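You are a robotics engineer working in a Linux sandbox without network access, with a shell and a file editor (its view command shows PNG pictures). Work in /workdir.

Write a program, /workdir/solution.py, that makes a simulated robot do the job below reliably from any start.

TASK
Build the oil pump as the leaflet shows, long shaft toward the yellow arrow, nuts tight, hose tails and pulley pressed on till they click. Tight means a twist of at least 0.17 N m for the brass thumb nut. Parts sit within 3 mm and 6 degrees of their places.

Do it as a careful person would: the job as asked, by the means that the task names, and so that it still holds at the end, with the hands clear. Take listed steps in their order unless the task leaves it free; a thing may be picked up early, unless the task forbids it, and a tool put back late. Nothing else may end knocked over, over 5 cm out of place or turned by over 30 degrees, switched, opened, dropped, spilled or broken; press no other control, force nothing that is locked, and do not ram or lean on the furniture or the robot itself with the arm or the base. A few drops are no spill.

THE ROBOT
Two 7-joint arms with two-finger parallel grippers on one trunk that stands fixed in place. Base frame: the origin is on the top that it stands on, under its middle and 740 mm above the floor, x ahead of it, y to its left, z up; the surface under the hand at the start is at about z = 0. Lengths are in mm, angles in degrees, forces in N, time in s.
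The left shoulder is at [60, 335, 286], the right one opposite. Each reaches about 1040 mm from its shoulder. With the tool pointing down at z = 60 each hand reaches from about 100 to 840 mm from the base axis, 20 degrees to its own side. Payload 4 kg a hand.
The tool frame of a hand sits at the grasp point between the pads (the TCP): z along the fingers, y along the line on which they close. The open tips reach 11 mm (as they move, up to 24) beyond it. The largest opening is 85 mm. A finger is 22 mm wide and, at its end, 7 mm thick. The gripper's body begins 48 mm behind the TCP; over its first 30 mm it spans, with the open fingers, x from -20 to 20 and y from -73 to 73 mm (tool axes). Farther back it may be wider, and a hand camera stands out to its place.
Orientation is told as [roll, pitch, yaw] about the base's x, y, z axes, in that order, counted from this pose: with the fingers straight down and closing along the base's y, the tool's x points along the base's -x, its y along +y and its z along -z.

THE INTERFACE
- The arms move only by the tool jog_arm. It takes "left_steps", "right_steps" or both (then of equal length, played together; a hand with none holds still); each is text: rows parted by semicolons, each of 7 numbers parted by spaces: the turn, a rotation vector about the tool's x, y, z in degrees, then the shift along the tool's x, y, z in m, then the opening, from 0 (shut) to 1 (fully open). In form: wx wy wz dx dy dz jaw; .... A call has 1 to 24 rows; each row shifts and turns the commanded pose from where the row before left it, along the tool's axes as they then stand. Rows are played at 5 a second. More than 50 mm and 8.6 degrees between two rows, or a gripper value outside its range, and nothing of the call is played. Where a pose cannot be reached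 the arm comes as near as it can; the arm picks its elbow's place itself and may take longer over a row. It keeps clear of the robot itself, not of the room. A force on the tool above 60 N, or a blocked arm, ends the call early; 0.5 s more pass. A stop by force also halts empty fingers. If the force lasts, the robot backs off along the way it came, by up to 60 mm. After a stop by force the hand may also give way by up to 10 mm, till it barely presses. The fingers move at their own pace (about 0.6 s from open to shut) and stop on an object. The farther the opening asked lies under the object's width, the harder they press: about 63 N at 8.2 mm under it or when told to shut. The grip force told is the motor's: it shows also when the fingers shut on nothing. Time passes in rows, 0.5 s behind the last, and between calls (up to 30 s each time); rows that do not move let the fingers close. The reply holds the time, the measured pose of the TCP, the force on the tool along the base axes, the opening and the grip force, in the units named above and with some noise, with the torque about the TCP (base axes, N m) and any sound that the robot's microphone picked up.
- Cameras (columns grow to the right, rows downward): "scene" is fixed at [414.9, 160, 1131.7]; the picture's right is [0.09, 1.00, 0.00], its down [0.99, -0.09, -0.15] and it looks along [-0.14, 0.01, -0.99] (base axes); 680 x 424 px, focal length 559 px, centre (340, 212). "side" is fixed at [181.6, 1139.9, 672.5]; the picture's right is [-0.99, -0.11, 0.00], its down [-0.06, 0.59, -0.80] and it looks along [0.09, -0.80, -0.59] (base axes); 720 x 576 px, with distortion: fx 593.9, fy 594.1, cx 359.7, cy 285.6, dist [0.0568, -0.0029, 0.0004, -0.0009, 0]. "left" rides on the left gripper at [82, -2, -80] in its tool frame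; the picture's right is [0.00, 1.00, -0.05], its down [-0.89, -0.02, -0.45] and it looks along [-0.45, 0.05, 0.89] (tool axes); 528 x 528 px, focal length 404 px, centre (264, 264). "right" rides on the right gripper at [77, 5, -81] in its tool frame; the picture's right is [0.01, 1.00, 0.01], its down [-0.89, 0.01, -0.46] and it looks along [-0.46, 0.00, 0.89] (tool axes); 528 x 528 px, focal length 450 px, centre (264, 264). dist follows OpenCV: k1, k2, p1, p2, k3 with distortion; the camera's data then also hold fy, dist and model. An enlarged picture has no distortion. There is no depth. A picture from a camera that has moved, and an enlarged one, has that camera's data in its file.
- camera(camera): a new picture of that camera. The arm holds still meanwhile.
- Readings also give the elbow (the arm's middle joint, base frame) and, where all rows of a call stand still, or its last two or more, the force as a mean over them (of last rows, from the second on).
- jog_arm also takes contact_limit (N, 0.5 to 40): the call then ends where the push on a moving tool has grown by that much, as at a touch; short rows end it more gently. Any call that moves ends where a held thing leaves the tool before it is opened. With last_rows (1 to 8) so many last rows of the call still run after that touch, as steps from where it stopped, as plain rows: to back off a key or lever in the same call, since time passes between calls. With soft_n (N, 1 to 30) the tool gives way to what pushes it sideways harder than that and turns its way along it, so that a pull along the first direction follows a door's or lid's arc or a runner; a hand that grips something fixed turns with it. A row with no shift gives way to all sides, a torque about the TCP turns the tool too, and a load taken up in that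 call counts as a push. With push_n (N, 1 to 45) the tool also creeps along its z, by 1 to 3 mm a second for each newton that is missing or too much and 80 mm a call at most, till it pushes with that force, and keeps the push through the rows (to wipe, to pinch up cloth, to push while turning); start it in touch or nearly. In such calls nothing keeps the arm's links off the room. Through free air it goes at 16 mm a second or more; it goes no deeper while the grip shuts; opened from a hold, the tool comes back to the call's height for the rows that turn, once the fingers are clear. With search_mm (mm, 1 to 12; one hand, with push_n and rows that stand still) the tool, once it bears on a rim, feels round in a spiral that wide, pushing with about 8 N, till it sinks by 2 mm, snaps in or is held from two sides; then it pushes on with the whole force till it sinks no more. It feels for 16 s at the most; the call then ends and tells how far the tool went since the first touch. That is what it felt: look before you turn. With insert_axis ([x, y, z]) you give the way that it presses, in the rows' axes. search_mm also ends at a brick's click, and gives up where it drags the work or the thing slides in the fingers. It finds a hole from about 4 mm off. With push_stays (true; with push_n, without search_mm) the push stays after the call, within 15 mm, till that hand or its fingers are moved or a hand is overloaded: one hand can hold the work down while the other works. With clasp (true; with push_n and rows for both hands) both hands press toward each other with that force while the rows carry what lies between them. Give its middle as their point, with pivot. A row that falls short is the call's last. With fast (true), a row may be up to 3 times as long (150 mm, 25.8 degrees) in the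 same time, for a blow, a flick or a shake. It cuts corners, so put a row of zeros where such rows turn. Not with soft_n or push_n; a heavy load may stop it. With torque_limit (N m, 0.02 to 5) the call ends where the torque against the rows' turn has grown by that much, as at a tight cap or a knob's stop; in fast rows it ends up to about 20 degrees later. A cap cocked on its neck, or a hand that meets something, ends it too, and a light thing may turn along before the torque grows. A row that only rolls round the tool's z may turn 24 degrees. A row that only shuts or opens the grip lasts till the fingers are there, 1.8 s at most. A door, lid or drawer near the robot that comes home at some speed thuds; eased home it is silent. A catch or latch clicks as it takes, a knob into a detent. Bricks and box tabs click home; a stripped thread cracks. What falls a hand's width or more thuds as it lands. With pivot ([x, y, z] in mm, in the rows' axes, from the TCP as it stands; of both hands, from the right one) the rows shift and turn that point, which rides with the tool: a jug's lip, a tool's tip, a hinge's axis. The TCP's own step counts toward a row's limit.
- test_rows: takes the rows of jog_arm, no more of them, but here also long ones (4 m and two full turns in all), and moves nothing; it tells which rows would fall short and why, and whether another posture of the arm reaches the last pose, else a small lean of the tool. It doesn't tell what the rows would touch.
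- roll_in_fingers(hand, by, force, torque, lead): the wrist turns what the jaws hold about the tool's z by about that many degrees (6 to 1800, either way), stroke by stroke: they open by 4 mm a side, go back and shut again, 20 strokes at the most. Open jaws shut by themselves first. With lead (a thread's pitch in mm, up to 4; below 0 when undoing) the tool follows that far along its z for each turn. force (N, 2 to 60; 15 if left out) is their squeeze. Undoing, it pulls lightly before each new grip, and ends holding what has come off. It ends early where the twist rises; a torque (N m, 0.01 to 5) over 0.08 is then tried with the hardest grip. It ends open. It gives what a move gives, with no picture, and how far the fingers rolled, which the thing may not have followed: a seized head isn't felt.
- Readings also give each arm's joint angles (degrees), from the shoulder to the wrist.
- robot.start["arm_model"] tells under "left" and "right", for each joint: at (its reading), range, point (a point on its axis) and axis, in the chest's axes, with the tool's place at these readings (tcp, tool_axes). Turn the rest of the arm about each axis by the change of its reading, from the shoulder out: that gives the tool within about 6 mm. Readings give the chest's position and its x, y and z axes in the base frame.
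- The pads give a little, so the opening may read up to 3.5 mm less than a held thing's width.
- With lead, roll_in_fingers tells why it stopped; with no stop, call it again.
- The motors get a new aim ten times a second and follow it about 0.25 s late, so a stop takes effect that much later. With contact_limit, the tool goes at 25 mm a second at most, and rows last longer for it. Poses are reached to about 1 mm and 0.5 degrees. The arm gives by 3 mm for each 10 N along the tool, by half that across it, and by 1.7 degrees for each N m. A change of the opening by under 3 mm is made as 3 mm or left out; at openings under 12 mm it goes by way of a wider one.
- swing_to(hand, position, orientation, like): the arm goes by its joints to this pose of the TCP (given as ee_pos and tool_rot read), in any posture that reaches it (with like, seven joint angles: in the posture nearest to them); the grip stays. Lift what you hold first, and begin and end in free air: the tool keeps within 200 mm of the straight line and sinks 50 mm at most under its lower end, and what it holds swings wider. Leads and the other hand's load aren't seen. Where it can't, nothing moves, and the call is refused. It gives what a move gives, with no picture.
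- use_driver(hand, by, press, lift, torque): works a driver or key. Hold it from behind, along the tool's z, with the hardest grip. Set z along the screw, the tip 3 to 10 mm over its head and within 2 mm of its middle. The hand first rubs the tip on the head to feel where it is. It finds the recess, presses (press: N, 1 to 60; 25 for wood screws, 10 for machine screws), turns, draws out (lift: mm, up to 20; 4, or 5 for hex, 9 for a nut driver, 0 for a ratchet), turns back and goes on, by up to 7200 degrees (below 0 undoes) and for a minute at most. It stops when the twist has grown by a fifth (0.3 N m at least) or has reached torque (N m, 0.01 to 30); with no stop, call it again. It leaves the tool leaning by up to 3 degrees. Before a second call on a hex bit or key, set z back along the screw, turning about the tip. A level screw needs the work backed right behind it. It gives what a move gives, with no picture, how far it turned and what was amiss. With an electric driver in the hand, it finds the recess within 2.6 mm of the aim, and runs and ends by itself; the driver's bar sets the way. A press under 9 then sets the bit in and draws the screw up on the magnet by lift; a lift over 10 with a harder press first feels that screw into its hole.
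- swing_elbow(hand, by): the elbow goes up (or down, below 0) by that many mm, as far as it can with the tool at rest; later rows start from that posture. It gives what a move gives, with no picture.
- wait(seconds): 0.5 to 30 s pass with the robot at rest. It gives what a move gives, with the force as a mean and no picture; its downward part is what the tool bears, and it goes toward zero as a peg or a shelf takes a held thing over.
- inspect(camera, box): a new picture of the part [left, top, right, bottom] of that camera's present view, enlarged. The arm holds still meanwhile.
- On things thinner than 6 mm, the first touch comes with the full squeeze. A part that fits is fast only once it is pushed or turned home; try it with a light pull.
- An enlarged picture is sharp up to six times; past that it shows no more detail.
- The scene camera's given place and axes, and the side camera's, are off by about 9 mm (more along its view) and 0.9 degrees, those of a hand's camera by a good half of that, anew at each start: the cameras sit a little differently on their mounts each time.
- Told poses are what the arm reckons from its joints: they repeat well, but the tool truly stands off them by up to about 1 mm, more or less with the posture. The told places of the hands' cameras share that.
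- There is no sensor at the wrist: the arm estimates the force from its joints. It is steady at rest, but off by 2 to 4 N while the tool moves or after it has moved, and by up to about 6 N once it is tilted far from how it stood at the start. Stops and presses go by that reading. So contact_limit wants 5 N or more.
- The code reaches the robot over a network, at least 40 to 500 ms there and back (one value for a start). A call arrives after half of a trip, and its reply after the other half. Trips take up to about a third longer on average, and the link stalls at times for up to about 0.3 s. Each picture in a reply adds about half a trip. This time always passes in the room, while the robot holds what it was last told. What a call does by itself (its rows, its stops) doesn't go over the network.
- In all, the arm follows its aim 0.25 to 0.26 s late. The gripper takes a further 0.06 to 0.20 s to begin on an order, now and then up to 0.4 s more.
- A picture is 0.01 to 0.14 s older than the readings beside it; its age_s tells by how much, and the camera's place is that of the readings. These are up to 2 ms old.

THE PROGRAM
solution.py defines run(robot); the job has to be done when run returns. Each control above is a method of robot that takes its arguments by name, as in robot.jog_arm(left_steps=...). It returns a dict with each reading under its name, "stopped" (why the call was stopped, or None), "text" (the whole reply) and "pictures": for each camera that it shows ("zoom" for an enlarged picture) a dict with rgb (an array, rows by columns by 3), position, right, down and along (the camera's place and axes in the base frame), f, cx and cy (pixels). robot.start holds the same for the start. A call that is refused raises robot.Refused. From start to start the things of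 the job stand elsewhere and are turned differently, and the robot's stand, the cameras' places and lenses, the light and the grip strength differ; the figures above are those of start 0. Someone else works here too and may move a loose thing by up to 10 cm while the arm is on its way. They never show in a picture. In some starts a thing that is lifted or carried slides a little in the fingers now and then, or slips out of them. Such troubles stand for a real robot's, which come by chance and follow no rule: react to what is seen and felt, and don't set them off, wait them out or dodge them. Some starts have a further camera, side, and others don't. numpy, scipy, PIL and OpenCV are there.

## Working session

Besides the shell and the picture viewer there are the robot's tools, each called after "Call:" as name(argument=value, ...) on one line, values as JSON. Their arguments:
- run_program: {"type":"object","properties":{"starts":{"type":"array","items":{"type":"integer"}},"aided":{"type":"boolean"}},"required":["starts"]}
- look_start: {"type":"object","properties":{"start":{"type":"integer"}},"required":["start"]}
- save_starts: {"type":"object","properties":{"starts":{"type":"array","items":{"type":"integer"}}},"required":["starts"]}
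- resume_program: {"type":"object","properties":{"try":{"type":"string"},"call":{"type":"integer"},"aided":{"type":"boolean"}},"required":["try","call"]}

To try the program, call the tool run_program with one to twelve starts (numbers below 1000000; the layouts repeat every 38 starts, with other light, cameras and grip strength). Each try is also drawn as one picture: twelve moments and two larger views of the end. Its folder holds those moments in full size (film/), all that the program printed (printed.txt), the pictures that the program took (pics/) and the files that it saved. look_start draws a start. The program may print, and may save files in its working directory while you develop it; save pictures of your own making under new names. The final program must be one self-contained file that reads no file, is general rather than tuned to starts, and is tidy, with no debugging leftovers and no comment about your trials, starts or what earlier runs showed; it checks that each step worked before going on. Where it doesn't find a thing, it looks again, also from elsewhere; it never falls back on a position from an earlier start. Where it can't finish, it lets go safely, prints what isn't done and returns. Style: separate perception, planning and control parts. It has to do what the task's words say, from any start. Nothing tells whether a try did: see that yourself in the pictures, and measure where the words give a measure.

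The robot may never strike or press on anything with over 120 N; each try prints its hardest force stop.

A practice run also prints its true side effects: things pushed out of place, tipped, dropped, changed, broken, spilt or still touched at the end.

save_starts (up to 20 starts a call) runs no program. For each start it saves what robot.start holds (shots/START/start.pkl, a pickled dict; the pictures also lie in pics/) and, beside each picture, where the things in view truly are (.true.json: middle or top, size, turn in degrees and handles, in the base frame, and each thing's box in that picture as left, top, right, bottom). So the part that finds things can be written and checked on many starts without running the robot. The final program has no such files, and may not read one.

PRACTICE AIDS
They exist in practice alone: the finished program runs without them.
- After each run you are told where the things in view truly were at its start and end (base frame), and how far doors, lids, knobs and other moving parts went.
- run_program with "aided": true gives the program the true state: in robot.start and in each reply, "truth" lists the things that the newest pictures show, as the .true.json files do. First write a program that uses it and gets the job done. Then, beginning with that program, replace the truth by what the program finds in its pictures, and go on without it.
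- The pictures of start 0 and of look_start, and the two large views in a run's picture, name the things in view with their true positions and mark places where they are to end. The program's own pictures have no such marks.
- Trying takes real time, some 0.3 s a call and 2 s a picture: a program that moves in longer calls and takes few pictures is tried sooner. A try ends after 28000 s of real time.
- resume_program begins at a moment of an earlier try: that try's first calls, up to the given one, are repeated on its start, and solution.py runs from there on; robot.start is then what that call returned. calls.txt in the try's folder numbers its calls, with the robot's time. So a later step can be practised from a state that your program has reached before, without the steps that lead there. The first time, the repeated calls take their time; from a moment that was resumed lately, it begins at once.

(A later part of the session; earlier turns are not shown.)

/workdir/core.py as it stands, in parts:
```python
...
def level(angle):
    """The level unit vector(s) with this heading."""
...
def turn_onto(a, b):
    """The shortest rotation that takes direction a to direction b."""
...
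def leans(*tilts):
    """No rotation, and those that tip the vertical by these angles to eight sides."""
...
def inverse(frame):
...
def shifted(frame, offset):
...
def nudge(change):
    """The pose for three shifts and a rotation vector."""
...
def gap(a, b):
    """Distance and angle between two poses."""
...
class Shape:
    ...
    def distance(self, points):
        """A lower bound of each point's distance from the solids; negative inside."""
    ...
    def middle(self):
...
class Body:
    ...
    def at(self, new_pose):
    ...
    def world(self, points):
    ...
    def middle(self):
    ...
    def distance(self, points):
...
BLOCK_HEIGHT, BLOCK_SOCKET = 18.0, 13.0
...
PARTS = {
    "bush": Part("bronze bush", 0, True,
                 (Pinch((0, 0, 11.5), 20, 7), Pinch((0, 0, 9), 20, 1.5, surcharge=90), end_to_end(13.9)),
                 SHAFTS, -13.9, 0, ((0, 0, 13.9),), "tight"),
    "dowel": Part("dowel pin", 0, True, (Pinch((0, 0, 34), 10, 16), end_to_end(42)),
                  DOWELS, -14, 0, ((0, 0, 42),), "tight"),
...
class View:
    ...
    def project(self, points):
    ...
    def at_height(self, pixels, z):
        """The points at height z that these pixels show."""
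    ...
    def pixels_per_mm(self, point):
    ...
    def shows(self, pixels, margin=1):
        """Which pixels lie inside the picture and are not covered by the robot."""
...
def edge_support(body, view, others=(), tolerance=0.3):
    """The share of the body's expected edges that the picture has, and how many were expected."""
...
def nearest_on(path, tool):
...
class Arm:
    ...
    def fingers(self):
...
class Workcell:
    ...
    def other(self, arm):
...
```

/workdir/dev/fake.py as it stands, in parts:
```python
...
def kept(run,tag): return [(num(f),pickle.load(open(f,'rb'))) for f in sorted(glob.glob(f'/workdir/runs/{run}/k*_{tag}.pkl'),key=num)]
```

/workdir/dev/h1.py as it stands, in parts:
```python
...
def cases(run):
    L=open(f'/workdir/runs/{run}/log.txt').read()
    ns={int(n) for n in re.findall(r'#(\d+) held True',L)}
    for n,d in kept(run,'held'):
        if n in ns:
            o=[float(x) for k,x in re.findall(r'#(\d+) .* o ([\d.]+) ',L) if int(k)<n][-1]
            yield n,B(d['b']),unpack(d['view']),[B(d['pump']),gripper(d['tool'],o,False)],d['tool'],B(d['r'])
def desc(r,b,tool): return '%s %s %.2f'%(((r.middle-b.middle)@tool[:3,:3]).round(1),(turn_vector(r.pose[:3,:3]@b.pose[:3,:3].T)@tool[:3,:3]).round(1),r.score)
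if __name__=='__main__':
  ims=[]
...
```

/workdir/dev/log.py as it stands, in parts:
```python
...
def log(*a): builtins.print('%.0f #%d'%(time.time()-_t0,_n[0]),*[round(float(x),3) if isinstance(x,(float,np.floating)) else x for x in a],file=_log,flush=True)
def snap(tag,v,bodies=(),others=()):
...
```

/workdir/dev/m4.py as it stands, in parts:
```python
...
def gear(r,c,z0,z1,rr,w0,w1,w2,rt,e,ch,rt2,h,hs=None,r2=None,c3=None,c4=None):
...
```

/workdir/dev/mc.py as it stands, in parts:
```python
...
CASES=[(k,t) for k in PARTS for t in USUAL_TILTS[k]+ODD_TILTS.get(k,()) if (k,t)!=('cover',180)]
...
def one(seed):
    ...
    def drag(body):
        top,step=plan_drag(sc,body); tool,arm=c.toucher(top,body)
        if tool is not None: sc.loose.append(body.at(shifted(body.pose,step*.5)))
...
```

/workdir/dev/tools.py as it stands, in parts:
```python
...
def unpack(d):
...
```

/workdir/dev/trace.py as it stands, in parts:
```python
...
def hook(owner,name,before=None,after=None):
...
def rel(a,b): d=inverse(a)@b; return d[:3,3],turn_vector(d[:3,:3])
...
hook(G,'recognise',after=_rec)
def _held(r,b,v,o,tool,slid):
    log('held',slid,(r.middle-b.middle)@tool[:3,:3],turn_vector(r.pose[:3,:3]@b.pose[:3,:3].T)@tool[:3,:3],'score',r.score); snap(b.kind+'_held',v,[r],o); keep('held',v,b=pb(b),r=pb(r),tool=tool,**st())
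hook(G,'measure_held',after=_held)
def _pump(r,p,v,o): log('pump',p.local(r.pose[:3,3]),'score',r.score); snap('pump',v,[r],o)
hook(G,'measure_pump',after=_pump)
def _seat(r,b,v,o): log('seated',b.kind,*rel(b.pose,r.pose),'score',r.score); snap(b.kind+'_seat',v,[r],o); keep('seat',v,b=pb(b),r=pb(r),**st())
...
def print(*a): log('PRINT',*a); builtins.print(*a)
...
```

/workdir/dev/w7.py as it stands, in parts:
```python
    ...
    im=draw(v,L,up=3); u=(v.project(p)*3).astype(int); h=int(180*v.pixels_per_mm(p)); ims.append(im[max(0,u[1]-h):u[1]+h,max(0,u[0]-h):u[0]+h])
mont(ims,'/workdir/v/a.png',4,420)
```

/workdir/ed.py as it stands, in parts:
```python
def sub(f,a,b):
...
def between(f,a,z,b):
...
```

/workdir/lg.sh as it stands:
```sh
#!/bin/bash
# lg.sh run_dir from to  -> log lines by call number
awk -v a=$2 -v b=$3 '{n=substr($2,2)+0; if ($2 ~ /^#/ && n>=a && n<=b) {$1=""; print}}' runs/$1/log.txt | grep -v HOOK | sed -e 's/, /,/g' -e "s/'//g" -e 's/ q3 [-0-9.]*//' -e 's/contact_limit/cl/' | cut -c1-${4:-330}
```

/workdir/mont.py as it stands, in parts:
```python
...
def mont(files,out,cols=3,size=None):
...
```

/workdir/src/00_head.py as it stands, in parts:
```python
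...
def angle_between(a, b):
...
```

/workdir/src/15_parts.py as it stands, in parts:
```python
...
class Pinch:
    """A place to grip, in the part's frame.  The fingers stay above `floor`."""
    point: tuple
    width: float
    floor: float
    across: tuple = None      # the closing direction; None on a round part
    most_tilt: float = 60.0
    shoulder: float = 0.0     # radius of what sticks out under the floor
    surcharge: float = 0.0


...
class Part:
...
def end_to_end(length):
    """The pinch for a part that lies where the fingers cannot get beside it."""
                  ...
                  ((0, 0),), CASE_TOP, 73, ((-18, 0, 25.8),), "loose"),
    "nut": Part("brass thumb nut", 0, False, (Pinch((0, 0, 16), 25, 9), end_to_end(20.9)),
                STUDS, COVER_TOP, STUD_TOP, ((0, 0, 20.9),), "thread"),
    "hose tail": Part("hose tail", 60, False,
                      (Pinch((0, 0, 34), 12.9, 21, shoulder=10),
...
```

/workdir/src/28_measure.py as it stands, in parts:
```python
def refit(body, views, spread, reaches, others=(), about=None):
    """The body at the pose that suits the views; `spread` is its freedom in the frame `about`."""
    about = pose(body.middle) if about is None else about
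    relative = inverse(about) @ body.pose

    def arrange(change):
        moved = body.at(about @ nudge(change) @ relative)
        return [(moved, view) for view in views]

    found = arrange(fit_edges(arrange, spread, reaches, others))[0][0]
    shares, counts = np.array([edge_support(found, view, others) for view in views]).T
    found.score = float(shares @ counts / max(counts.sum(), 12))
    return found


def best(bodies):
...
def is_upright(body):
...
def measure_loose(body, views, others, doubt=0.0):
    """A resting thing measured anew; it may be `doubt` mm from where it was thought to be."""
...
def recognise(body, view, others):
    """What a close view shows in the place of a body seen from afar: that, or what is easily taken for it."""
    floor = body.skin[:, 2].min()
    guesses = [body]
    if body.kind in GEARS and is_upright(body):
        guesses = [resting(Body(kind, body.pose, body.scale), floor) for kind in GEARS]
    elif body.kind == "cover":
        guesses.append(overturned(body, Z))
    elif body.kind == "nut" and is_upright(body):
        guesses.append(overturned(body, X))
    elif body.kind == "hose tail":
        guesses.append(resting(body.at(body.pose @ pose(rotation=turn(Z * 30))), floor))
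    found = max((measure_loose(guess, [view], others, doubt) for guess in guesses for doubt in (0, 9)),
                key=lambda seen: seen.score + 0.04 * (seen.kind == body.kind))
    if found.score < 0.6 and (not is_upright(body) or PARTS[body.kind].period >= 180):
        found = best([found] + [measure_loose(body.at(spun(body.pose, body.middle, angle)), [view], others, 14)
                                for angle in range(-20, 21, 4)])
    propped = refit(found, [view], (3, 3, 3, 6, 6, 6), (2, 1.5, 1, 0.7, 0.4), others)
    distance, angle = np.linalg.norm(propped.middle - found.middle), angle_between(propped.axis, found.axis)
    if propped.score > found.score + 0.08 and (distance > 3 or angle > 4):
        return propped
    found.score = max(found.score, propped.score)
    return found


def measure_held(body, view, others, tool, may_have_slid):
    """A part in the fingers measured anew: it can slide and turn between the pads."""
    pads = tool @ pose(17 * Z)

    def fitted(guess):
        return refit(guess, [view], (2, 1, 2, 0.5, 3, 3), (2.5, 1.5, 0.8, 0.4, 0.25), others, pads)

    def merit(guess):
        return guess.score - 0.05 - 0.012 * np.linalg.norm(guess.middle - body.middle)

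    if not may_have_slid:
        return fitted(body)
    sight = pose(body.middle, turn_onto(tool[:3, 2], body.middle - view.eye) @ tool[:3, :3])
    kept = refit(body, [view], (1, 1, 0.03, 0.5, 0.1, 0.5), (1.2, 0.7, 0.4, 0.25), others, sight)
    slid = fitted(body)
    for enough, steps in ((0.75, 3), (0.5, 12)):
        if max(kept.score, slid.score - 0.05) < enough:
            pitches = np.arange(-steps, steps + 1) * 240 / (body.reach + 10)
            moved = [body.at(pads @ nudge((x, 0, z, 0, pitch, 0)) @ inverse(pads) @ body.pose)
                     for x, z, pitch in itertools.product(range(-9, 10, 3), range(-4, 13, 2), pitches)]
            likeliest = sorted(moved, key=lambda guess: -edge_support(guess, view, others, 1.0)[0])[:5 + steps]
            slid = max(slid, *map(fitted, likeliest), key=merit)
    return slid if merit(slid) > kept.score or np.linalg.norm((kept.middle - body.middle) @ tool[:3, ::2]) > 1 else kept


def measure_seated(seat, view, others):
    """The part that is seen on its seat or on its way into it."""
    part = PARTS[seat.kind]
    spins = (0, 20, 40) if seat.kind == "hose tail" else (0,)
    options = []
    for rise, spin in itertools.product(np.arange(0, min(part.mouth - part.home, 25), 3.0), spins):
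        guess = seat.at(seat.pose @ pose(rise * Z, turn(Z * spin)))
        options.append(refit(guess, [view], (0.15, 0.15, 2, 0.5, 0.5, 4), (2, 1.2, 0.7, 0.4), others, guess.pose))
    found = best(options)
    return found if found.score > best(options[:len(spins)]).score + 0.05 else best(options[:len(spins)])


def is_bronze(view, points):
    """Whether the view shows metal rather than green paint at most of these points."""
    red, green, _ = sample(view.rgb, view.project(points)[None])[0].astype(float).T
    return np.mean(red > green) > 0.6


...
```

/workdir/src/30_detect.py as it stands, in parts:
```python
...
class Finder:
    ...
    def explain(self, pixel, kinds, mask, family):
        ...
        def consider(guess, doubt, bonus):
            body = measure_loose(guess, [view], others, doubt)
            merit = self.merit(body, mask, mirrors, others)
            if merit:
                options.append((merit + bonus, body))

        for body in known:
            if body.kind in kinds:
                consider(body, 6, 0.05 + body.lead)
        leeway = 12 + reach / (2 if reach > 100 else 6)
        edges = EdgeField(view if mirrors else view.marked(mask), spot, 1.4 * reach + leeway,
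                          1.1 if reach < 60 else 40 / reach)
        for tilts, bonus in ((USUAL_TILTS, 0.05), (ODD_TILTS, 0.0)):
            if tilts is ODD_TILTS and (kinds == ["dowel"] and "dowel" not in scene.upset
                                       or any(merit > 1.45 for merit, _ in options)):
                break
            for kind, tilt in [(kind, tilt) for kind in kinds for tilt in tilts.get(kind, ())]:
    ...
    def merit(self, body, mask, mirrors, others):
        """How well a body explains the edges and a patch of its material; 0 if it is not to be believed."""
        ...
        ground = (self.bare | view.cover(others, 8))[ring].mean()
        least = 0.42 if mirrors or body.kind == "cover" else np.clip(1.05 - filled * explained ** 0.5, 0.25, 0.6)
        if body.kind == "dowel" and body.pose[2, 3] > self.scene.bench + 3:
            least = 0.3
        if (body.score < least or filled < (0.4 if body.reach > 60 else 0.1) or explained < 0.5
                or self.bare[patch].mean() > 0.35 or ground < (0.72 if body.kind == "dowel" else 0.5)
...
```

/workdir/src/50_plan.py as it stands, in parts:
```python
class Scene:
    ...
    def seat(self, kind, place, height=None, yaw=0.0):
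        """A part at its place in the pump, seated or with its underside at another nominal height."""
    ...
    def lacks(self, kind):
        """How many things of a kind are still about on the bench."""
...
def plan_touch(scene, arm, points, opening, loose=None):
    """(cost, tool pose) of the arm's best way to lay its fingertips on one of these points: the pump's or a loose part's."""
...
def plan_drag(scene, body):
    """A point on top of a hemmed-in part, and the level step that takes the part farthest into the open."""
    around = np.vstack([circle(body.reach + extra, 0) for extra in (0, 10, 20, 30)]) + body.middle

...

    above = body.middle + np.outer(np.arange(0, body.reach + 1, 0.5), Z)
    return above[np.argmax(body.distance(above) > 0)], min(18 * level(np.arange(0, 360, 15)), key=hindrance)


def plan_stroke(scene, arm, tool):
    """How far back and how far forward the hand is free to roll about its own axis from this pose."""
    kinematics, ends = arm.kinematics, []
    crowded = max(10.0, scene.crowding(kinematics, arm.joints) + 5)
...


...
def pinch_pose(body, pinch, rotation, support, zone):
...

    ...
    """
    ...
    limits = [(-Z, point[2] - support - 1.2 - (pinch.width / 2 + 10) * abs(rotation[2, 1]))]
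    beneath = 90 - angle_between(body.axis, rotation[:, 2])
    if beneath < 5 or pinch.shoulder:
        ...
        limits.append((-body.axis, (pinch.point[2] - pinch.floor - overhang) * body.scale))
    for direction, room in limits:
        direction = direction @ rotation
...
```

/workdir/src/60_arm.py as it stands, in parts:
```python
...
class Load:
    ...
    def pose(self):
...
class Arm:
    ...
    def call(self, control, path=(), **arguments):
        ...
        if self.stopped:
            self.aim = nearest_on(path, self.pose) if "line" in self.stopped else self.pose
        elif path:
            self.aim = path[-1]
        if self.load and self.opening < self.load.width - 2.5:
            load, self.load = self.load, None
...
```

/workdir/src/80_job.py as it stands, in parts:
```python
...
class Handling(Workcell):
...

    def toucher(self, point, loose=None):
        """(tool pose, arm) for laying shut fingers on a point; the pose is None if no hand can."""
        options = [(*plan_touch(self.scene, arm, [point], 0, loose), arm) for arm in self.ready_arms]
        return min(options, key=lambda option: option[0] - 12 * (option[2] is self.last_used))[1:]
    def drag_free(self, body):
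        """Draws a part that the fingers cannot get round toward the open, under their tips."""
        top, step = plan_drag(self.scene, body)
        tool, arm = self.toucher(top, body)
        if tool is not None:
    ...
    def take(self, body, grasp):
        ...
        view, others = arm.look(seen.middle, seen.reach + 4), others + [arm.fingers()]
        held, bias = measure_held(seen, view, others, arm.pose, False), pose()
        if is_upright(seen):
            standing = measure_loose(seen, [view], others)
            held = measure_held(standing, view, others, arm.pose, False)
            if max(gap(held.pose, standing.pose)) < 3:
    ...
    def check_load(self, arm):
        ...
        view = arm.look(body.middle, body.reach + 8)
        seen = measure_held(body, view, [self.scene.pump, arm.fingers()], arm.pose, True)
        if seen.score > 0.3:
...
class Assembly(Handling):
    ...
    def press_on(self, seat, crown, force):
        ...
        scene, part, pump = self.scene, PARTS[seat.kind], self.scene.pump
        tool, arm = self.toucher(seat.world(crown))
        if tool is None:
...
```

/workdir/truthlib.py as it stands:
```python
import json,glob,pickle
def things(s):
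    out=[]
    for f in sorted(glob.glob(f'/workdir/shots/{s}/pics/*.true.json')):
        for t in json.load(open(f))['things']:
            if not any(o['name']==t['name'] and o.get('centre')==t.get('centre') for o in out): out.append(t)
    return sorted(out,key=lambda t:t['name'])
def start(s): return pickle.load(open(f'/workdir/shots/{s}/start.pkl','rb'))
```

```bash
cd /workdir/dev; export OMP_NUM_THREADS=1; cat w7.py q12.py; cat > w8.py <<'E'
from fake import *
run=sys.argv[1]; p=np.array(eval(sys.argv[2]),float); ims=[];ns=[]
for n,d in kept(run,'watch'):
    if not int(sys.argv[3])<=n<=int(sys.argv[4]): continue
    v=unpack(d['view']); u=v.project(p)
    if v.shows(u[None],5)[0] and len(ims)<20:
        h=int(110*v.pixels_per_mm(p)); im=v.rgb.copy(); im[~v.usable]//=2
        im=cv2.getRectSubPix(im,(2*h,2*h),tuple(map(float,u))); im=cv2.resize(im,(320,320)); cv2.putText(im,str(n),(5,20),0,.7,(255,0,0),2); ims.append(im); ns.append(n)
print(ns); mont(ims,'/workdir/v/a.png',5,320)
E
python3 w8.py 024_start55 97,-55,15 270 910
```

```text
from fake import *
run=sys.argv[1]; K=dict(kept(run,'watch')); ims=[]; p=np.array(eval(sys.argv[2]),float)
for n in map(int,sys.argv[3:]):
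    n=min(K,key=lambda k:abs(k-n)); D=K[n]; v=unpack(D['view']); nx=[k for k in K if k>n]; L=[B(t) for t in D['loose']]
    c=restore(run,999); put_state(c,D); c.scene.relief.height=D['height'].astype(float)
    Finder(v,bare_bench(v,c.scene.relief.likely_bench(c.scene.bench))[0],c.scene).update(); L=[b for b in c.scene.loose if np.linalg.norm(b.middle-p)<60]
    print(n,[(b.kind,b.middle.round(1),b.axis.round(2),round(b.score,2),round(b.skin[:,2].min()-c.scene.bench,1)) for b in L])
    im=draw(v,L,up=3); u=(v.project(p)*3).astype(int); h=int(180*v.pixels_per_mm(p)); ims.append(im[max(0,u[1]-h):u[1]+h,max(0,u[0]-h):u[0]+h])
mont(ims,'/workdir/v/a.png',4,420)
from fake import *
run=sys.argv[1]; c=restore(run,999); K=dict(kept(run,'watch'))
om=Finder.merit
def merit(f,body,mask,mirrors,others):
    r=om(f,body,mask,mirrors,others)
    if body.kind==sys.argv[2]:
        v=f.view; patch=v.cover([body])&v.usable
        print('  ',body.middle.round(),'tilt %.0f score %.2f filled %.2f expl %.2f shown %.2f merit %.2f'%(angle_between(body.axis,Z),body.score,mask[patch].mean(),mask[patch].sum()/mask.sum(),f.shown(body),r))
    return r
Finder.merit=merit; ims=[]
for n in map(int,sys.argv[3:]):
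    d=K[n]; put_state(c,d); c.scene.relief.height=d['height'].astype(float); v=unpack(d['view']); print(n)
    F=Finder(v,bare_bench(v,c.scene.relief.likely_bench(c.scene.bench))[0],c.scene); F.update()
    im=draw(v,c.scene.loose); im[F.masks[[f.material for f in FAMILIES if sys.argv[2] in f.kinds][0]],2]=255; im[F.bare,1]=255; ims.append(cv2.resize(im,(450,450),interpolation=3))
from PIL import Image
Image.fromarray(np.hstack(ims)).save('/workdir/v/a.png')
[277, 284, 291, 299, 306, 331, 341, 369, 411, 458, 473, 502, 526, 576, 593, 601, 688, 705, 750, 797]
```

View /workdir/v/a.png

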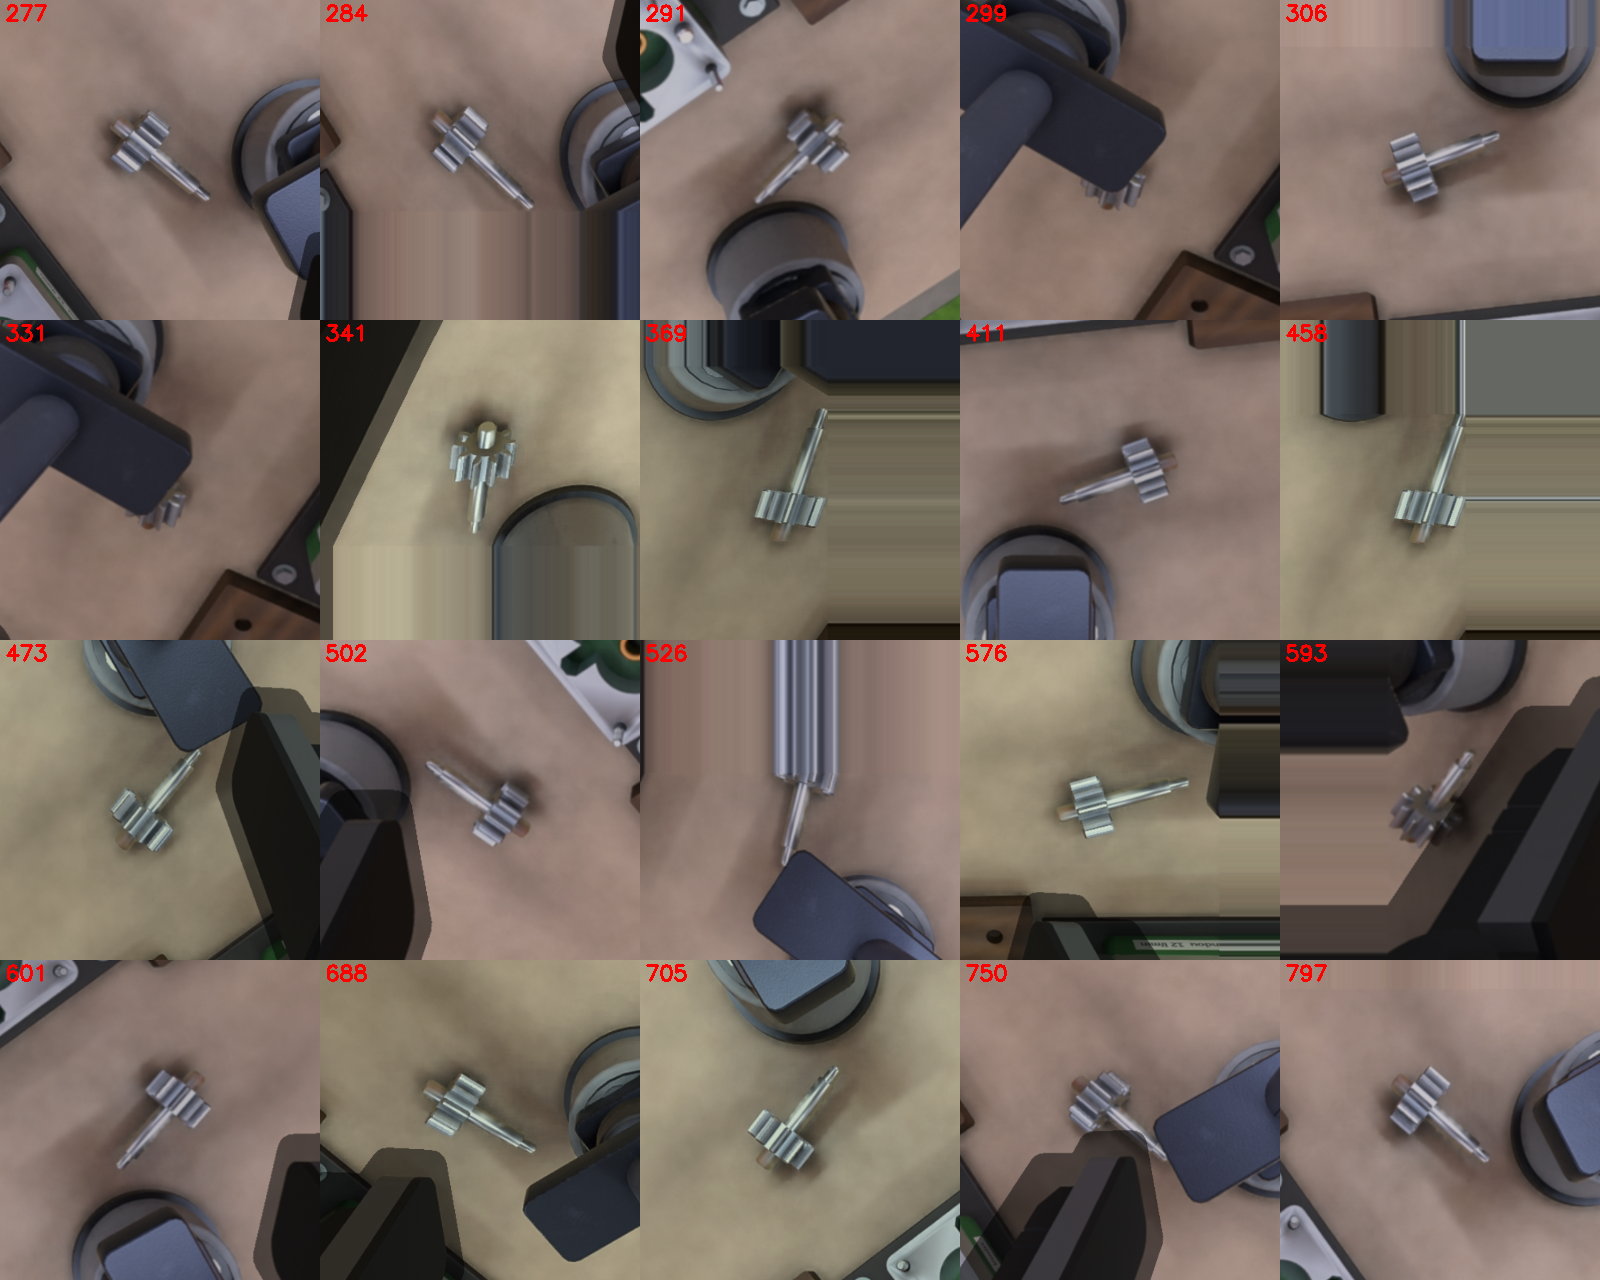

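```bash
cd /workdir/dev; export OMP_NUM_THREADS=1; python3 q12.py 024_start55 "long gear" 277 306 411 705; ../lg.sh 024_start55 277 306 400 2>/dev/null | grep found; cd ..; ./lg.sh 024_start55 277 306 400 | grep found
```

```text
277
   [110. -72.  37.] tilt 0 score 0.13 filled 0.68 expl 0.56 shown 1.00 merit 0.00
   [ 96. -53.  30.] tilt 40 score 0.21 filled 0.68 expl 0.87 shown 1.00 merit 0.00
   [ 96. -53.  15.] tilt 90 score 0.37 filled 0.82 expl 0.97 shown 1.00 merit 0.00
   [109. -89.  16.] tilt 90 score 0.20 filled 0.64 expl 0.77 shown 1.00 merit 0.00
   [ 99. -58.  11.] tilt 108 score 0.23 filled 0.71 expl 0.87 shown 1.00 merit 0.00
   [108. -87.  11.] tilt 108 score 0.18 filled 0.65 expl 0.78 shown 1.00 merit 0.00
   [ -89. -145.   37.] tilt 0 score 0.02 filled 0.48 expl 0.82 shown 0.82 merit 0.00
   [ -88. -151.   30.] tilt 40 score 0.17 filled 0.62 expl 0.87 shown 0.68 merit 0.00
   [ -99. -140.   15.] tilt 90 score 0.14 filled 0.67 expl 0.82 shown 0.54 merit 0.00
   [-100. -136.   15.] tilt 90 score 0.07 filled 0.64 expl 0.71 shown 0.41 merit 0.00
   [-101. -147.   11.] tilt 108 score 0.16 filled 0.62 expl 0.80 shown 0.53 merit 0.00
   [-102. -134.   11.] tilt 108 score 0.16 filled 0.66 expl 0.96 shown 0.60 merit 0.00
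   [224. -89.  37.] tilt 0 score 0.07 filled 0.11 expl 0.49 shown 1.00 merit 0.00
   [219. -89.  30.] tilt 40 score 0.13 filled 0.10 expl 0.50 shown 1.00 merit 0.00
   [ 223. -104.   15.] tilt 91 score 0.32 filled 0.04 expl 0.20 shown 1.00 merit 0.00
   [229. -84.  15.] tilt 89 score 0.30 filled 0.13 expl 0.69 shown 1.00 merit 0.00
   [255. -97.  11.] tilt 108 score 0.19 filled 0.27 expl 0.87 shown 0.48 merit 0.00
   [246. -79.  11.] tilt 108 score 0.16 filled 0.07 expl 0.38 shown 0.86 merit 0.00
306
   [125. -79.  37.] tilt 0 score 0.16 filled 0.26 expl 0.25 shown 1.00 merit 0.00
   [100. -50.  30.] tilt 40 score 0.22 filled 0.68 expl 0.81 shown 1.00 merit 0.00
   [ 95. -55.  16.] tilt 90 score 0.40 filled 0.81 expl 0.96 shown 1.00 merit 0.00
   [113. -90.  16.] tilt 90 score 0.35 filled 0.59 expl 0.69 shown 1.00 merit 0.00
   [ 97. -60.  11.] tilt 108 score 0.30 filled 0.71 expl 0.87 shown 1.00 merit 0.00
   [107. -88.  11.] tilt 108 score 0.27 filled 0.63 expl 0.78 shown 1.00 merit 0.00
   [358. -51.  37.] tilt 0 score 0.53 filled 0.81 expl 0.97 shown 1.00 merit 1.50
411
   [359. -50.  37.] tilt 0 score 0.46 filled 0.81 expl 0.97 shown 1.00 merit 1.44
   [122. -67.  37.] tilt 0 score 0.17 filled 0.42 expl 0.41 shown 1.00 merit 0.00
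   [104. -58.  30.] tilt 40 score 0.25 filled 0.78 expl 0.88 shown 1.00 merit 0.00
   [ 97. -54.  15.] tilt 91 score 0.50 filled 0.83 expl 0.94 shown 1.00 merit 1.44
   [114. -89.  16.] tilt 89 score 0.31 filled 0.58 expl 0.68 shown 1.00 merit 0.00
   [ 97. -56.  11.] tilt 108 score 0.31 filled 0.79 expl 0.95 shown 1.00 merit 0.00
   [108. -87.  11.] tilt 108 score 0.28 filled 0.63 expl 0.77 shown 1.00 merit 0.00
   [ -76. -236.   37.] tilt 0 score 0.08 filled 0.45 expl 0.56 shown 0.82 merit 0.00
   [ -75. -231.   30.] tilt 40 score 0.19 filled 0.61 expl 0.72 shown 0.78 merit 0.00
   [ -85. -233.   15.] tilt 90 score 0.16 filled 0.60 expl 0.75 shown 0.74 merit 0.00
   [ -89. -245.   16.] tilt 90 score 0.16 filled 0.83 expl 0.75 shown 0.45 merit 0.00
   [ -87. -238.   11.] tilt 108 score 0.19 filled 0.68 expl 0.78 shown 0.55 merit 0.00
   [ -89. -230.   11.] tilt 108 score 0.18 filled 0.57 expl 0.69 shown 0.78 merit 0.00
   [451. 156.  37.] tilt 0 score 0.11 filled 0.36 expl 0.37 shown 0.83 merit 0.00
   [454. 155.  30.] tilt 40 score 0.15 filled 0.46 expl 0.39 shown 0.79 merit 0.00
   [461. 157.  16.] tilt 90 score 0.13 filled 0.40 expl 0.38 shown 0.64 merit 0.00
   [462. 160.  15.] tilt 90 score 0.14 filled 0.45 expl 0.52 shown 0.77 merit 0.00
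   [466. 157.  11.] tilt 108 score 0.16 filled 0.45 expl 0.37 shown 0.55 merit 0.00
   [463. 163.  11.] tilt 108 score 0.13 filled 0.55 expl 0.56 shown 0.69 merit 0.00
   [465. 105.  37.] tilt 0 score 0.07 filled 0.42 expl 0.46 shown 0.58 merit 0.00
   [474. 109.  30.] tilt 40 score 0.23 filled 0.46 expl 0.28 shown 0.33 merit 0.00
   [481. 110.  16.] tilt 90 score 0.34 filled 0.43 expl 0.22 shown 0.33 merit 0.00
   [472. 108.  16.] tilt 90 score 0.16 filled 0.38 expl 0.34 shown 0.41 merit 0.00
   [473. 111.  11.] tilt 108 score 0.16 filled 0.57 expl 0.52 shown 0.35 merit 0.00
   [468. 112.  11.] tilt 108 score 0.13 filled 0.46 expl 0.72 shown 0.68 merit 0.00
705
   [107. -74.  36.] tilt 0 score 0.16 filled 0.66 expl 0.67 shown 1.00 merit 0.00
   [101. -50.  29.] tilt 40 score 0.25 filled 0.61 expl 0.71 shown 1.00 merit 0.00
   [ 95. -55.  14.] tilt 91 score 0.52 filled 0.81 expl 0.96 shown 1.00 merit 1.48
   [109. -91.  14.] tilt 90 score 0.45 filled 0.64 expl 0.74 shown 1.00 merit 1.20
   [ 96. -58.  10.] tilt 108 score 0.29 filled 0.72 expl 0.88 shown 1.00 merit 0.00
   [105. -86.  10.] tilt 108 score 0.27 filled 0.60 expl 0.75 shown 1.00 merit 0.00
   [358. -51.  36.] tilt 0 score 0.54 filled 0.80 expl 0.98 shown 1.00 merit 1.52
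 #277 found [(sh,359,-51),(nu,330,90),(pu,485,-236),(ho,359,-270),(co,339,488),(nu,336,309),(ho,170,-415),(nu,265,218),(nu,204,267),(bl,249,-204)]
 #284 found [(sh,359,-51),(nu,330,90),(pu,485,-236),(ho,359,-270),(co,339,488),(nu,336,309),(nu,265,218),(nu,204,267),(bl,249,-204),(ho,171,-416)]
 #291 found [(co,339,488),(nu,336,309),(nu,265,218),(nu,204,267),(ho,171,-416),(bl,251,-210),(pu,485,-236),(sh,359,-50),(ho,358,-270),(nu,330,91)]
 #299 found [(co,339,488),(nu,336,309),(nu,265,218),(nu,204,267),(ho,171,-416),(pu,485,-236),(sh,359,-50),(ho,358,-270),(nu,330,91),(bl,248,-210),(sh,102,-72)]
 #306 found [(co,339,488),(nu,336,309),(ho,171,-416),(pu,485,-236),(bl,249,-211),(sh,102,-73),(sh,358,-51),(nu,203,266),(nu,264,218),(nu,329,90),(ho,357,-271)]
```

```bash
cd /workdir; cat src/00_head.py; cat ed.py
python3 - <<'E'
from ed import *
# collar pinch
sub('src/15_parts.py','''    """A place to grip, in the part's frame.  The fingers stay above `floor`."""''','''    """A place to grip, in the part's frame.  The fingers stay on this side of the height `floor`."""''')
sub('src/15_parts.py','''    "nut": Part("brass thumb nut", 0, False, (Pinch((0, 0, 16), 25, 9), end_to_end(20.9)),
''','''    "nut": Part("brass thumb nut", 0, False,
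                (Pinch((0, 0, 16), 25, 9), Pinch((0, 0, 3), 15.6, 8.5, shoulder=12.5, surcharge=15), end_to_end(20.9)),
''')
between('src/50_plan.py','    beneath = 90 - angle_between(body.axis, rotation[:, 2])','    for direction, room in limits:','''    inward = body.axis * np.sign(pinch.floor - pinch.point[2])
    beneath = angle_between(inward, rotation[:, 2]) - 90
    if beneath < 5 or pinch.shoulder:
        overhang = pinch.shoulder * np.tan(np.radians(np.clip(beneath, 0, 80)))
        limits.append((inward, (abs(pinch.point[2] - pinch.floor) - overhang) * body.scale))
''')
E
sed -n '/^def pinch_pose(/,/^def pinch_poses/p' src/50_plan.py
```

```text
"""Builds the gear oil pump of the leaflet with two arms.

Units are millimetres, degrees and newtons.  A pose is a 4 x 4 matrix.
Layout of the file: geometry, part models, perception, planning, control, the job.
"""
import contextlib
import copy
import functools
import itertools
from dataclasses import dataclass

import cv2
import numpy as np
from scipy import ndimage
from scipy.optimize import least_squares
from scipy.spatial.transform import Rotation

# ======================================================================================
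# Geometry
# ======================================================================================

X, Y, Z = np.eye(3)
HANDS = ("left", "right")
TOOL_DOWN = np.diag([-1.0, 1.0, -1.0])


def rating(option):
    """The cost or merit at the head of a tuple."""
    return option[0]


def unit(v):
    v = np.asarray(v, float)
    return v / np.maximum(np.linalg.norm(v, axis=-1, keepdims=True), 1e-12)


def wrap(angle, period=360.0):
    return (angle + period / 2) % period - period / 2


def heading(v):
    return np.degrees(np.arctan2(v[1], v[0]))


def level(angle):
    """The level unit vector(s) with this heading."""
    a = np.radians(angle)
    return np.stack([np.cos(a), np.sin(a), np.zeros_like(a)], axis=-1)


def angle_between(a, b):
    return np.degrees(np.arccos(np.clip(unit(a) @ unit(b), -1, 1)))


def turn(axis, angle=None):
    """Rotation matrix about an axis, or of a rotation vector given in degrees."""
    vector = np.asarray(axis, float) if angle is None else unit(axis) * angle
    return cv2.Rodrigues(np.radians(vector))[0]


def turn_vector(rotation):
    return Rotation.from_matrix(rotation).as_rotvec(degrees=True)


def turn_onto(a, b):
    """The shortest rotation that takes direction a to direction b."""
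    axis = np.cross(a, b)
    if np.linalg.norm(axis) < 1e-9:
        axis = np.cross(a, X if abs(a[0]) < 0.9 else Y)
    return turn(axis, angle_between(a, b))


def leans(*tilts):
    """No rotation, and those that tip the vertical by these angles to eight sides."""
    return [np.eye(3)] + [turn(level(angle) * tilt) for tilt in tilts for angle in range(0, 360, 45)]


def pose(position=(0, 0, 0), rotation=None):
    result = np.eye(4)
    result[:3, 3] = position
    if rotation is not None:
        result[:3, :3] = rotation
    return result


def inverse(frame):
    rotation = frame[:3, :3].T
    return pose(-rotation @ frame[:3, 3], rotation)


def apply(frame, points):
    return np.asarray(points, float) @ frame[:3, :3].T + frame[:3, 3]


def shifted(frame, offset):
    return pose(frame[:3, 3] + offset, frame[:3, :3])


def spun(tool, centre, angle):
    """A pose turned about the vertical through a point."""
    return pose(centre, turn(Z * angle)) @ shifted(tool, -centre)


def nudge(change):
    """The pose for three shifts and a rotation vector."""
    return pose(change[:3], turn(change[3:6]))


def gap(a, b):
    """Distance and angle between two poses."""
    cosine = (np.trace(a[:3, :3].T @ b[:3, :3]) - 1) / 2
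    return np.linalg.norm(a[:3, 3] - b[:3, 3]), np.degrees(np.arccos(np.clip(cosine, -1, 1)))


def blend(a, b, share):
    rotation = a[:3, :3] @ turn(turn_vector(a[:3, :3].T @ b[:3, :3]) * share)
    return pose(a[:3, 3] + share * (b[:3, 3] - a[:3, 3]), rotation)


def sub(f,a,b):
    f='/workdir/'+f; s=open(f).read(); assert s.count(a)==1,(f,s.count(a),a); open(f,'w').write(s.replace(a,b))
def between(f,a,z,b):
    f='/workdir/'+f; s=open(f).read(); assert s.count(a)==1,(f,s.count(a),a); i=s.index(a); j=s.index(z,i+1) if z else len(s); open(f,'w').write(s[:i]+b+s[j:])
def pinch_pose(body, pinch, rotation, support, zone):
    """The tool pose with this rotation that gets most of the pads on the pinch, and how many mm that is.

    `zone` is the range of the pinch's distance from the pads' middle line, and its greatest depth from their tips.
    """
    tip, point = fingertip(pinch.width * body.scale), body.world(pinch.point)
    x, depth = np.meshgrid(np.arange(zone[0], zone[1] + 0.1, 0.5), np.arange(2, zone[2], 0.25))
    spots = np.stack([x, 0 * x, tip - depth], -1)
    purchase = np.minimum(PAD_HALF - abs(x), depth) + 0.02 * (depth - abs(x))
    limits = [(-Z, point[2] - support - 1.2 - (pinch.width / 2 + 10) * abs(rotation[2, 1]))]
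    inward = body.axis * np.sign(pinch.floor - pinch.point[2])
    beneath = angle_between(inward, rotation[:, 2]) - 90
    if beneath < 5 or pinch.shoulder:
        overhang = pinch.shoulder * np.tan(np.radians(np.clip(beneath, 0, 80)))
        limits.append((inward, (abs(pinch.point[2] - pinch.floor) - overhang) * body.scale))
    for direction, room in limits:
        direction = direction @ rotation
        purchase[pad_reach(direction, tip) - spots @ direction > room] = 0
    spot = np.unravel_index(purchase.argmax(), purchase.shape)
    return pose(point - rotation @ spots[spot], rotation), purchase[spot]


def pinch_poses(body, zone, dearest):
```

```bash
cd /workdir; python3 - <<'E'
from ed import *
sub('src/50_plan.py','''    """A point on top of a hemmed-in part, and the level step that takes the part farthest into the open."""''','''    """Points on top of a hemmed-in part, and the level step that takes the part farthest into the open."""''')
between('src/50_plan.py','    above = body.middle + np.outer(np.arange(0, body.reach + 1, 0.5), Z)','\n\ndef plan_stroke','''    def top(offset):
        line = body.middle + offset + np.outer(np.arange(0, body.reach + 1, 0.5), Z)
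        return line[np.argmax(body.distance(line) > 0)]

    step = min(18 * level(np.arange(0, 360, 15)), key=hindrance)
    tops = [top(share * step) for share in (0, 0.25, 0.5)]
    return [point for point in tops if point[2] > tops[0][2] - 1], step
''')
sub('src/80_job.py','''    def toucher(self, point, loose=None):
        """(tool pose, arm) for laying shut fingers on a point; the pose is None if no hand can."""
        options = [(*plan_touch(self.scene, arm, [point], 0, loose), arm) for arm in self.ready_arms]''','''    def toucher(self, points, loose=None):
        """(tool pose, arm) for laying shut fingers on one of these points; the pose is None if no hand can."""
        options = [(*plan_touch(self.scene, arm, points, 0, loose), arm) for arm in self.ready_arms]''')
sub('src/80_job.py','''        top, step = plan_drag(self.scene, body)
        tool, arm = self.toucher(top, body)''','''        tops, step = plan_drag(self.scene, body)
        tool, arm = self.toucher(tops, body)''')
sub('src/80_job.py','self.toucher(seat.world(crown))','self.toucher([seat.world(crown)])')
# aim after a stop
sub('src/60_arm.py','''            self.aim = nearest_on(path, self.pose) if "line" in self.stopped else self.pose
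''','''            self.aim = nearest_on(path, self.pose) if "line" in self.stopped else self.pose
            if gap(self.aim, self.pose)[0] > 2 + np.linalg.norm(self.force) / 3:
                self.aim = self.pose
''')
# finder
sub('src/30_detect.py','''                consider(body, 6, 0.05 + body.lead)''','''                surplus = sum(other.kind == body.kind for other in scene.loose) > scene.lacks(body.kind)
                consider(body, 6, 0.05 + body.lead - 0.25 * surplus)''')
sub('src/30_detect.py','''        least = 0.42 if mirrors or body.kind == "cover" else np.clip(1.05 - filled * explained ** 0.5, 0.25, 0.6)
        if body.kind == "dowel" and body.pose[2, 3] > self.scene.bench + 3:
            least = 0.3
''','''        least = np.clip(1.05 - filled * explained ** 0.5, 0.25, 0.6)
        if body.kind == "dowel":
            least = 0.3 if body.pose[2, 3] > self.scene.bench + 3 else 0.42
        elif mirrors or body.kind == "cover":
            least = np.clip(least, 0.33, 0.42)
''')
E
python3 build.py; cd dev; export OMP_NUM_THREADS=1; sed -i 's/top,step=plan_drag/top,step=plan_drag/' mc.py; python3 - <<'E'
from mc import *
print(list(enumerate(CASES)))
E
python3 mc.py '[s for s in range(1000,1300) if CASES[s%len(CASES)][0]=="nut"]' | cut -c1-150
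```

```text
[(0, ('bush', 0)), (1, ('bush', 90)), (2, ('dowel', 0)), (3, ('dowel', 90)), (4, ('case', 0)), (5, ('long gear', 0)), (6, ('long gear', 40)), (7, ('long gear', 90)), (8, ('long gear', 108)), (9, ('short gear', 0)), (10, ('short gear', 40)), (11, ('short gear', 90)), (12, ('cover', 0)), (13, ('nut', 0)), (14, ('nut', 63)), (15, ('nut', 90)), (16, ('nut', 180)), (17, ('hose tail', 96)), (18, ('hose tail', 0)), (19, ('hose tail', 72)), (20, ('pulley', 0)), (21, ('pulley', 90))]
Still running in the background as job /tmp/bash_jobs.1000/f8750af0c613 (pid 10310).
```

```bash
cd /workdir; python3 - <<'E'
from ed import *
between('src/28_measure.py','def measure_held(','def measure_seated(','''def measure_held(body, view, others, tool):
    """A part that has just been gripped measured anew: it can shift and turn between the pads."""
    return refit(body, [view], (2, 1, 2, 0.5, 3, 3), HELD_REACHES, others, tool @ PADS)


def measure_carried(body, view, others, tool):
    """A part in the fingers measured anew.  A slide is believed the less, the longer it is and the less downward."""
    pads = tool @ PADS

    def merit(guess):
        shift = guess.middle - body.middle
        return (guess.score - 0.05 - 0.012 * (np.linalg.norm(shift) + np.linalg.norm(shift[:2]))
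                - min(0.3, 0.012 * angle_between(guess.axis, body.axis)))

    sight = pose(body.middle, turn_onto(tool[:3, 2], body.middle - view.eye) @ tool[:3, :3])
    plumb = pose(pads[:3, 3], turn_onto(tool[:3, 2], -Z) @ tool[:3, :3])
    kept = refit(body, [view], (1, 1, 0.03, 0.5, 0.1, 0.5), (1.2, 0.7, 0.4, 0.25), others, sight)
    sunk = refit(body, [view], (0.03, 1, 2, 1, 3, 3), HELD_REACHES, others, plumb)
    slid = max(sunk, measure_held(body, view, others, tool), key=merit)
    for enough, steps in ((0.75, 1), (0.5, 12)):
        if max(kept.score, slid.score - 0.05) < enough:
            pitches = np.arange(-steps, steps + 1) * 240 / (body.reach + 10)
            moved = [body.at(pads @ nudge((x, 0, z, 0, pitch, 0)) @ inverse(pads) @ body.pose)
                     for x, z, pitch in itertools.product(range(-9, 10, 3), range(-12, 13, 2), pitches)]
            for guess in moved:
                guess.score = 2 * edge_support(guess, view, others, 1.0)[0]
            likeliest = sorted(moved, key=merit)[-7 - steps:]
            slid = max([slid] + [measure_held(guess, view, others, tool) for guess in likeliest], key=merit)
    strayed = np.linalg.norm((kept.middle - body.middle) @ tool[:3, ::2]) > 1
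    return slid if strayed or merit(slid) > kept.score else kept


''')
sub('src/28_measure.py','def refit(','''PADS = pose(17 * Z)           # their middle, in the tool's frame
HELD_REACHES = (2.5, 1.5, 0.8, 0.4, 0.25)


def refit(''')
sub('src/80_job.py','measure_held(seen, view, others, arm.pose, False)','measure_held(seen, view, others, arm.pose)')
sub('src/80_job.py','measure_held(standing, view, others, arm.pose, False)','measure_held(standing, view, others, arm.pose)')
sub('src/80_job.py','measure_held(body, view, [self.scene.pump, arm.fingers()], arm.pose, True)','measure_carried(body, view, [self.scene.pump, arm.fingers()], arm.pose)')
sub('src/28_measure.py','''    propped = refit(found, [view], (3, 3, 3, 6, 6, 6)''','''    if body.kind == "dowel" and is_upright(body):
        top = found.middle + Z * (found.middle[2] - floor)
        unsunk = view.at_height(view.project(top), top[2] + BLOCK_SOCKET * body.scale) - top
        found = best([found, measure_loose(found.at(shifted(found.pose, unsunk)), [view], others)])
    propped = refit(found, [view], (3, 3, 3, 6, 6, 6)''')
sub('src/28_measure.py','def is_bronze(','''def measure_askew(seat, view, others):
    """The part as it is seen if it has stuck, leaning, at the mouth of its seat."""
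    part = PARTS[seat.kind]
    guesses = [seat.at(seat.pose @ pose((part.mouth - part.home - 4) * Z, lean)) for lean in leans(8, 16, 25, 35)]
    return best(refit(guess, [view], (1, 1, 2, 8, 8, 4), (5, 3, 2, 1.2, 0.7, 0.4), others, guess.pose)
                for guess in guesses)


def is_bronze(''')
sub('dev/trace.py','''def _held(r,b,v,o,tool,slid):
''','''_deep=[0]
def _held(r,b,v,o,tool,slid=False):
    if slid: _deep[0]=0
    if _deep[0]: return
''')
sub('dev/trace.py',"hook(G,'measure_held',after=_held)","""hook(G,'measure_held',after=_held)
hook(G,'measure_carried',before=lambda *a:_deep.__setitem__(0,1),after=lambda *a:_held(*a,True))
hook(G,'measure_askew',after=lambda r,b,v,o:(log('askew',*rel(b.pose,r.pose),'score',r.score),snap('askew',v,[r],o)))""")
E
python3 build.py; cd dev; cat > h4.py <<'E'
from h1 import *
import os
from multiprocessing import Pool
def one(run):
    out=[]
    for n,body,view,others,tool,r in cases(run):
        t=time.process_time(); q=measure_carried(body,view,others,tool); t=time.process_time()-t
        if np.linalg.norm(q.pose[:3,3]-r.pose[:3,3])>1.2 or angle_between(q.axis,r.axis)>2 or t>8: out.append('%s %d %s old %s new %s %.0fs'%(run.replace('_start','/'),n,body.kind,desc(r,body,tool),desc(q,body,tool),t))
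    return out
if __name__=='__main__':
    for O in Pool(2).imap(one,[r for r in sorted(os.listdir('/workdir/runs')) if r[:3] in sys.argv[1:]]):
        for o in O: print(' '.join(o.split()),flush=True)
E
cat /tmp/bash_jobs.1000/f8750af0c613/stdout; ps aux | grep mc.py | head -3
```

```text
[(0, ('bush', 0)), (1, ('bush', 90)), (2, ('dowel', 0)), (3, ('dowel', 90)), (4, ('case', 0)), (5, ('long gear', 0)), (6, ('long gear', 40)), (7, ('long gear', 90)), (8, ('long gear', 108)), (9, ('short gear', 0)), (10, ('short gear', 40)), (11, ('short gear', 90)), (12, ('cover', 0)), (13, ('nut', 0)), (14, ('nut', 63)), (15, ('nut', 90)), (16, ('nut', 180)), (17, ('hose tail', 96)), (18, ('hose tail', 0)), (19, ('hose tail', 72)), (20, ('pulley', 0)), (21, ('pulley', 90))]
```

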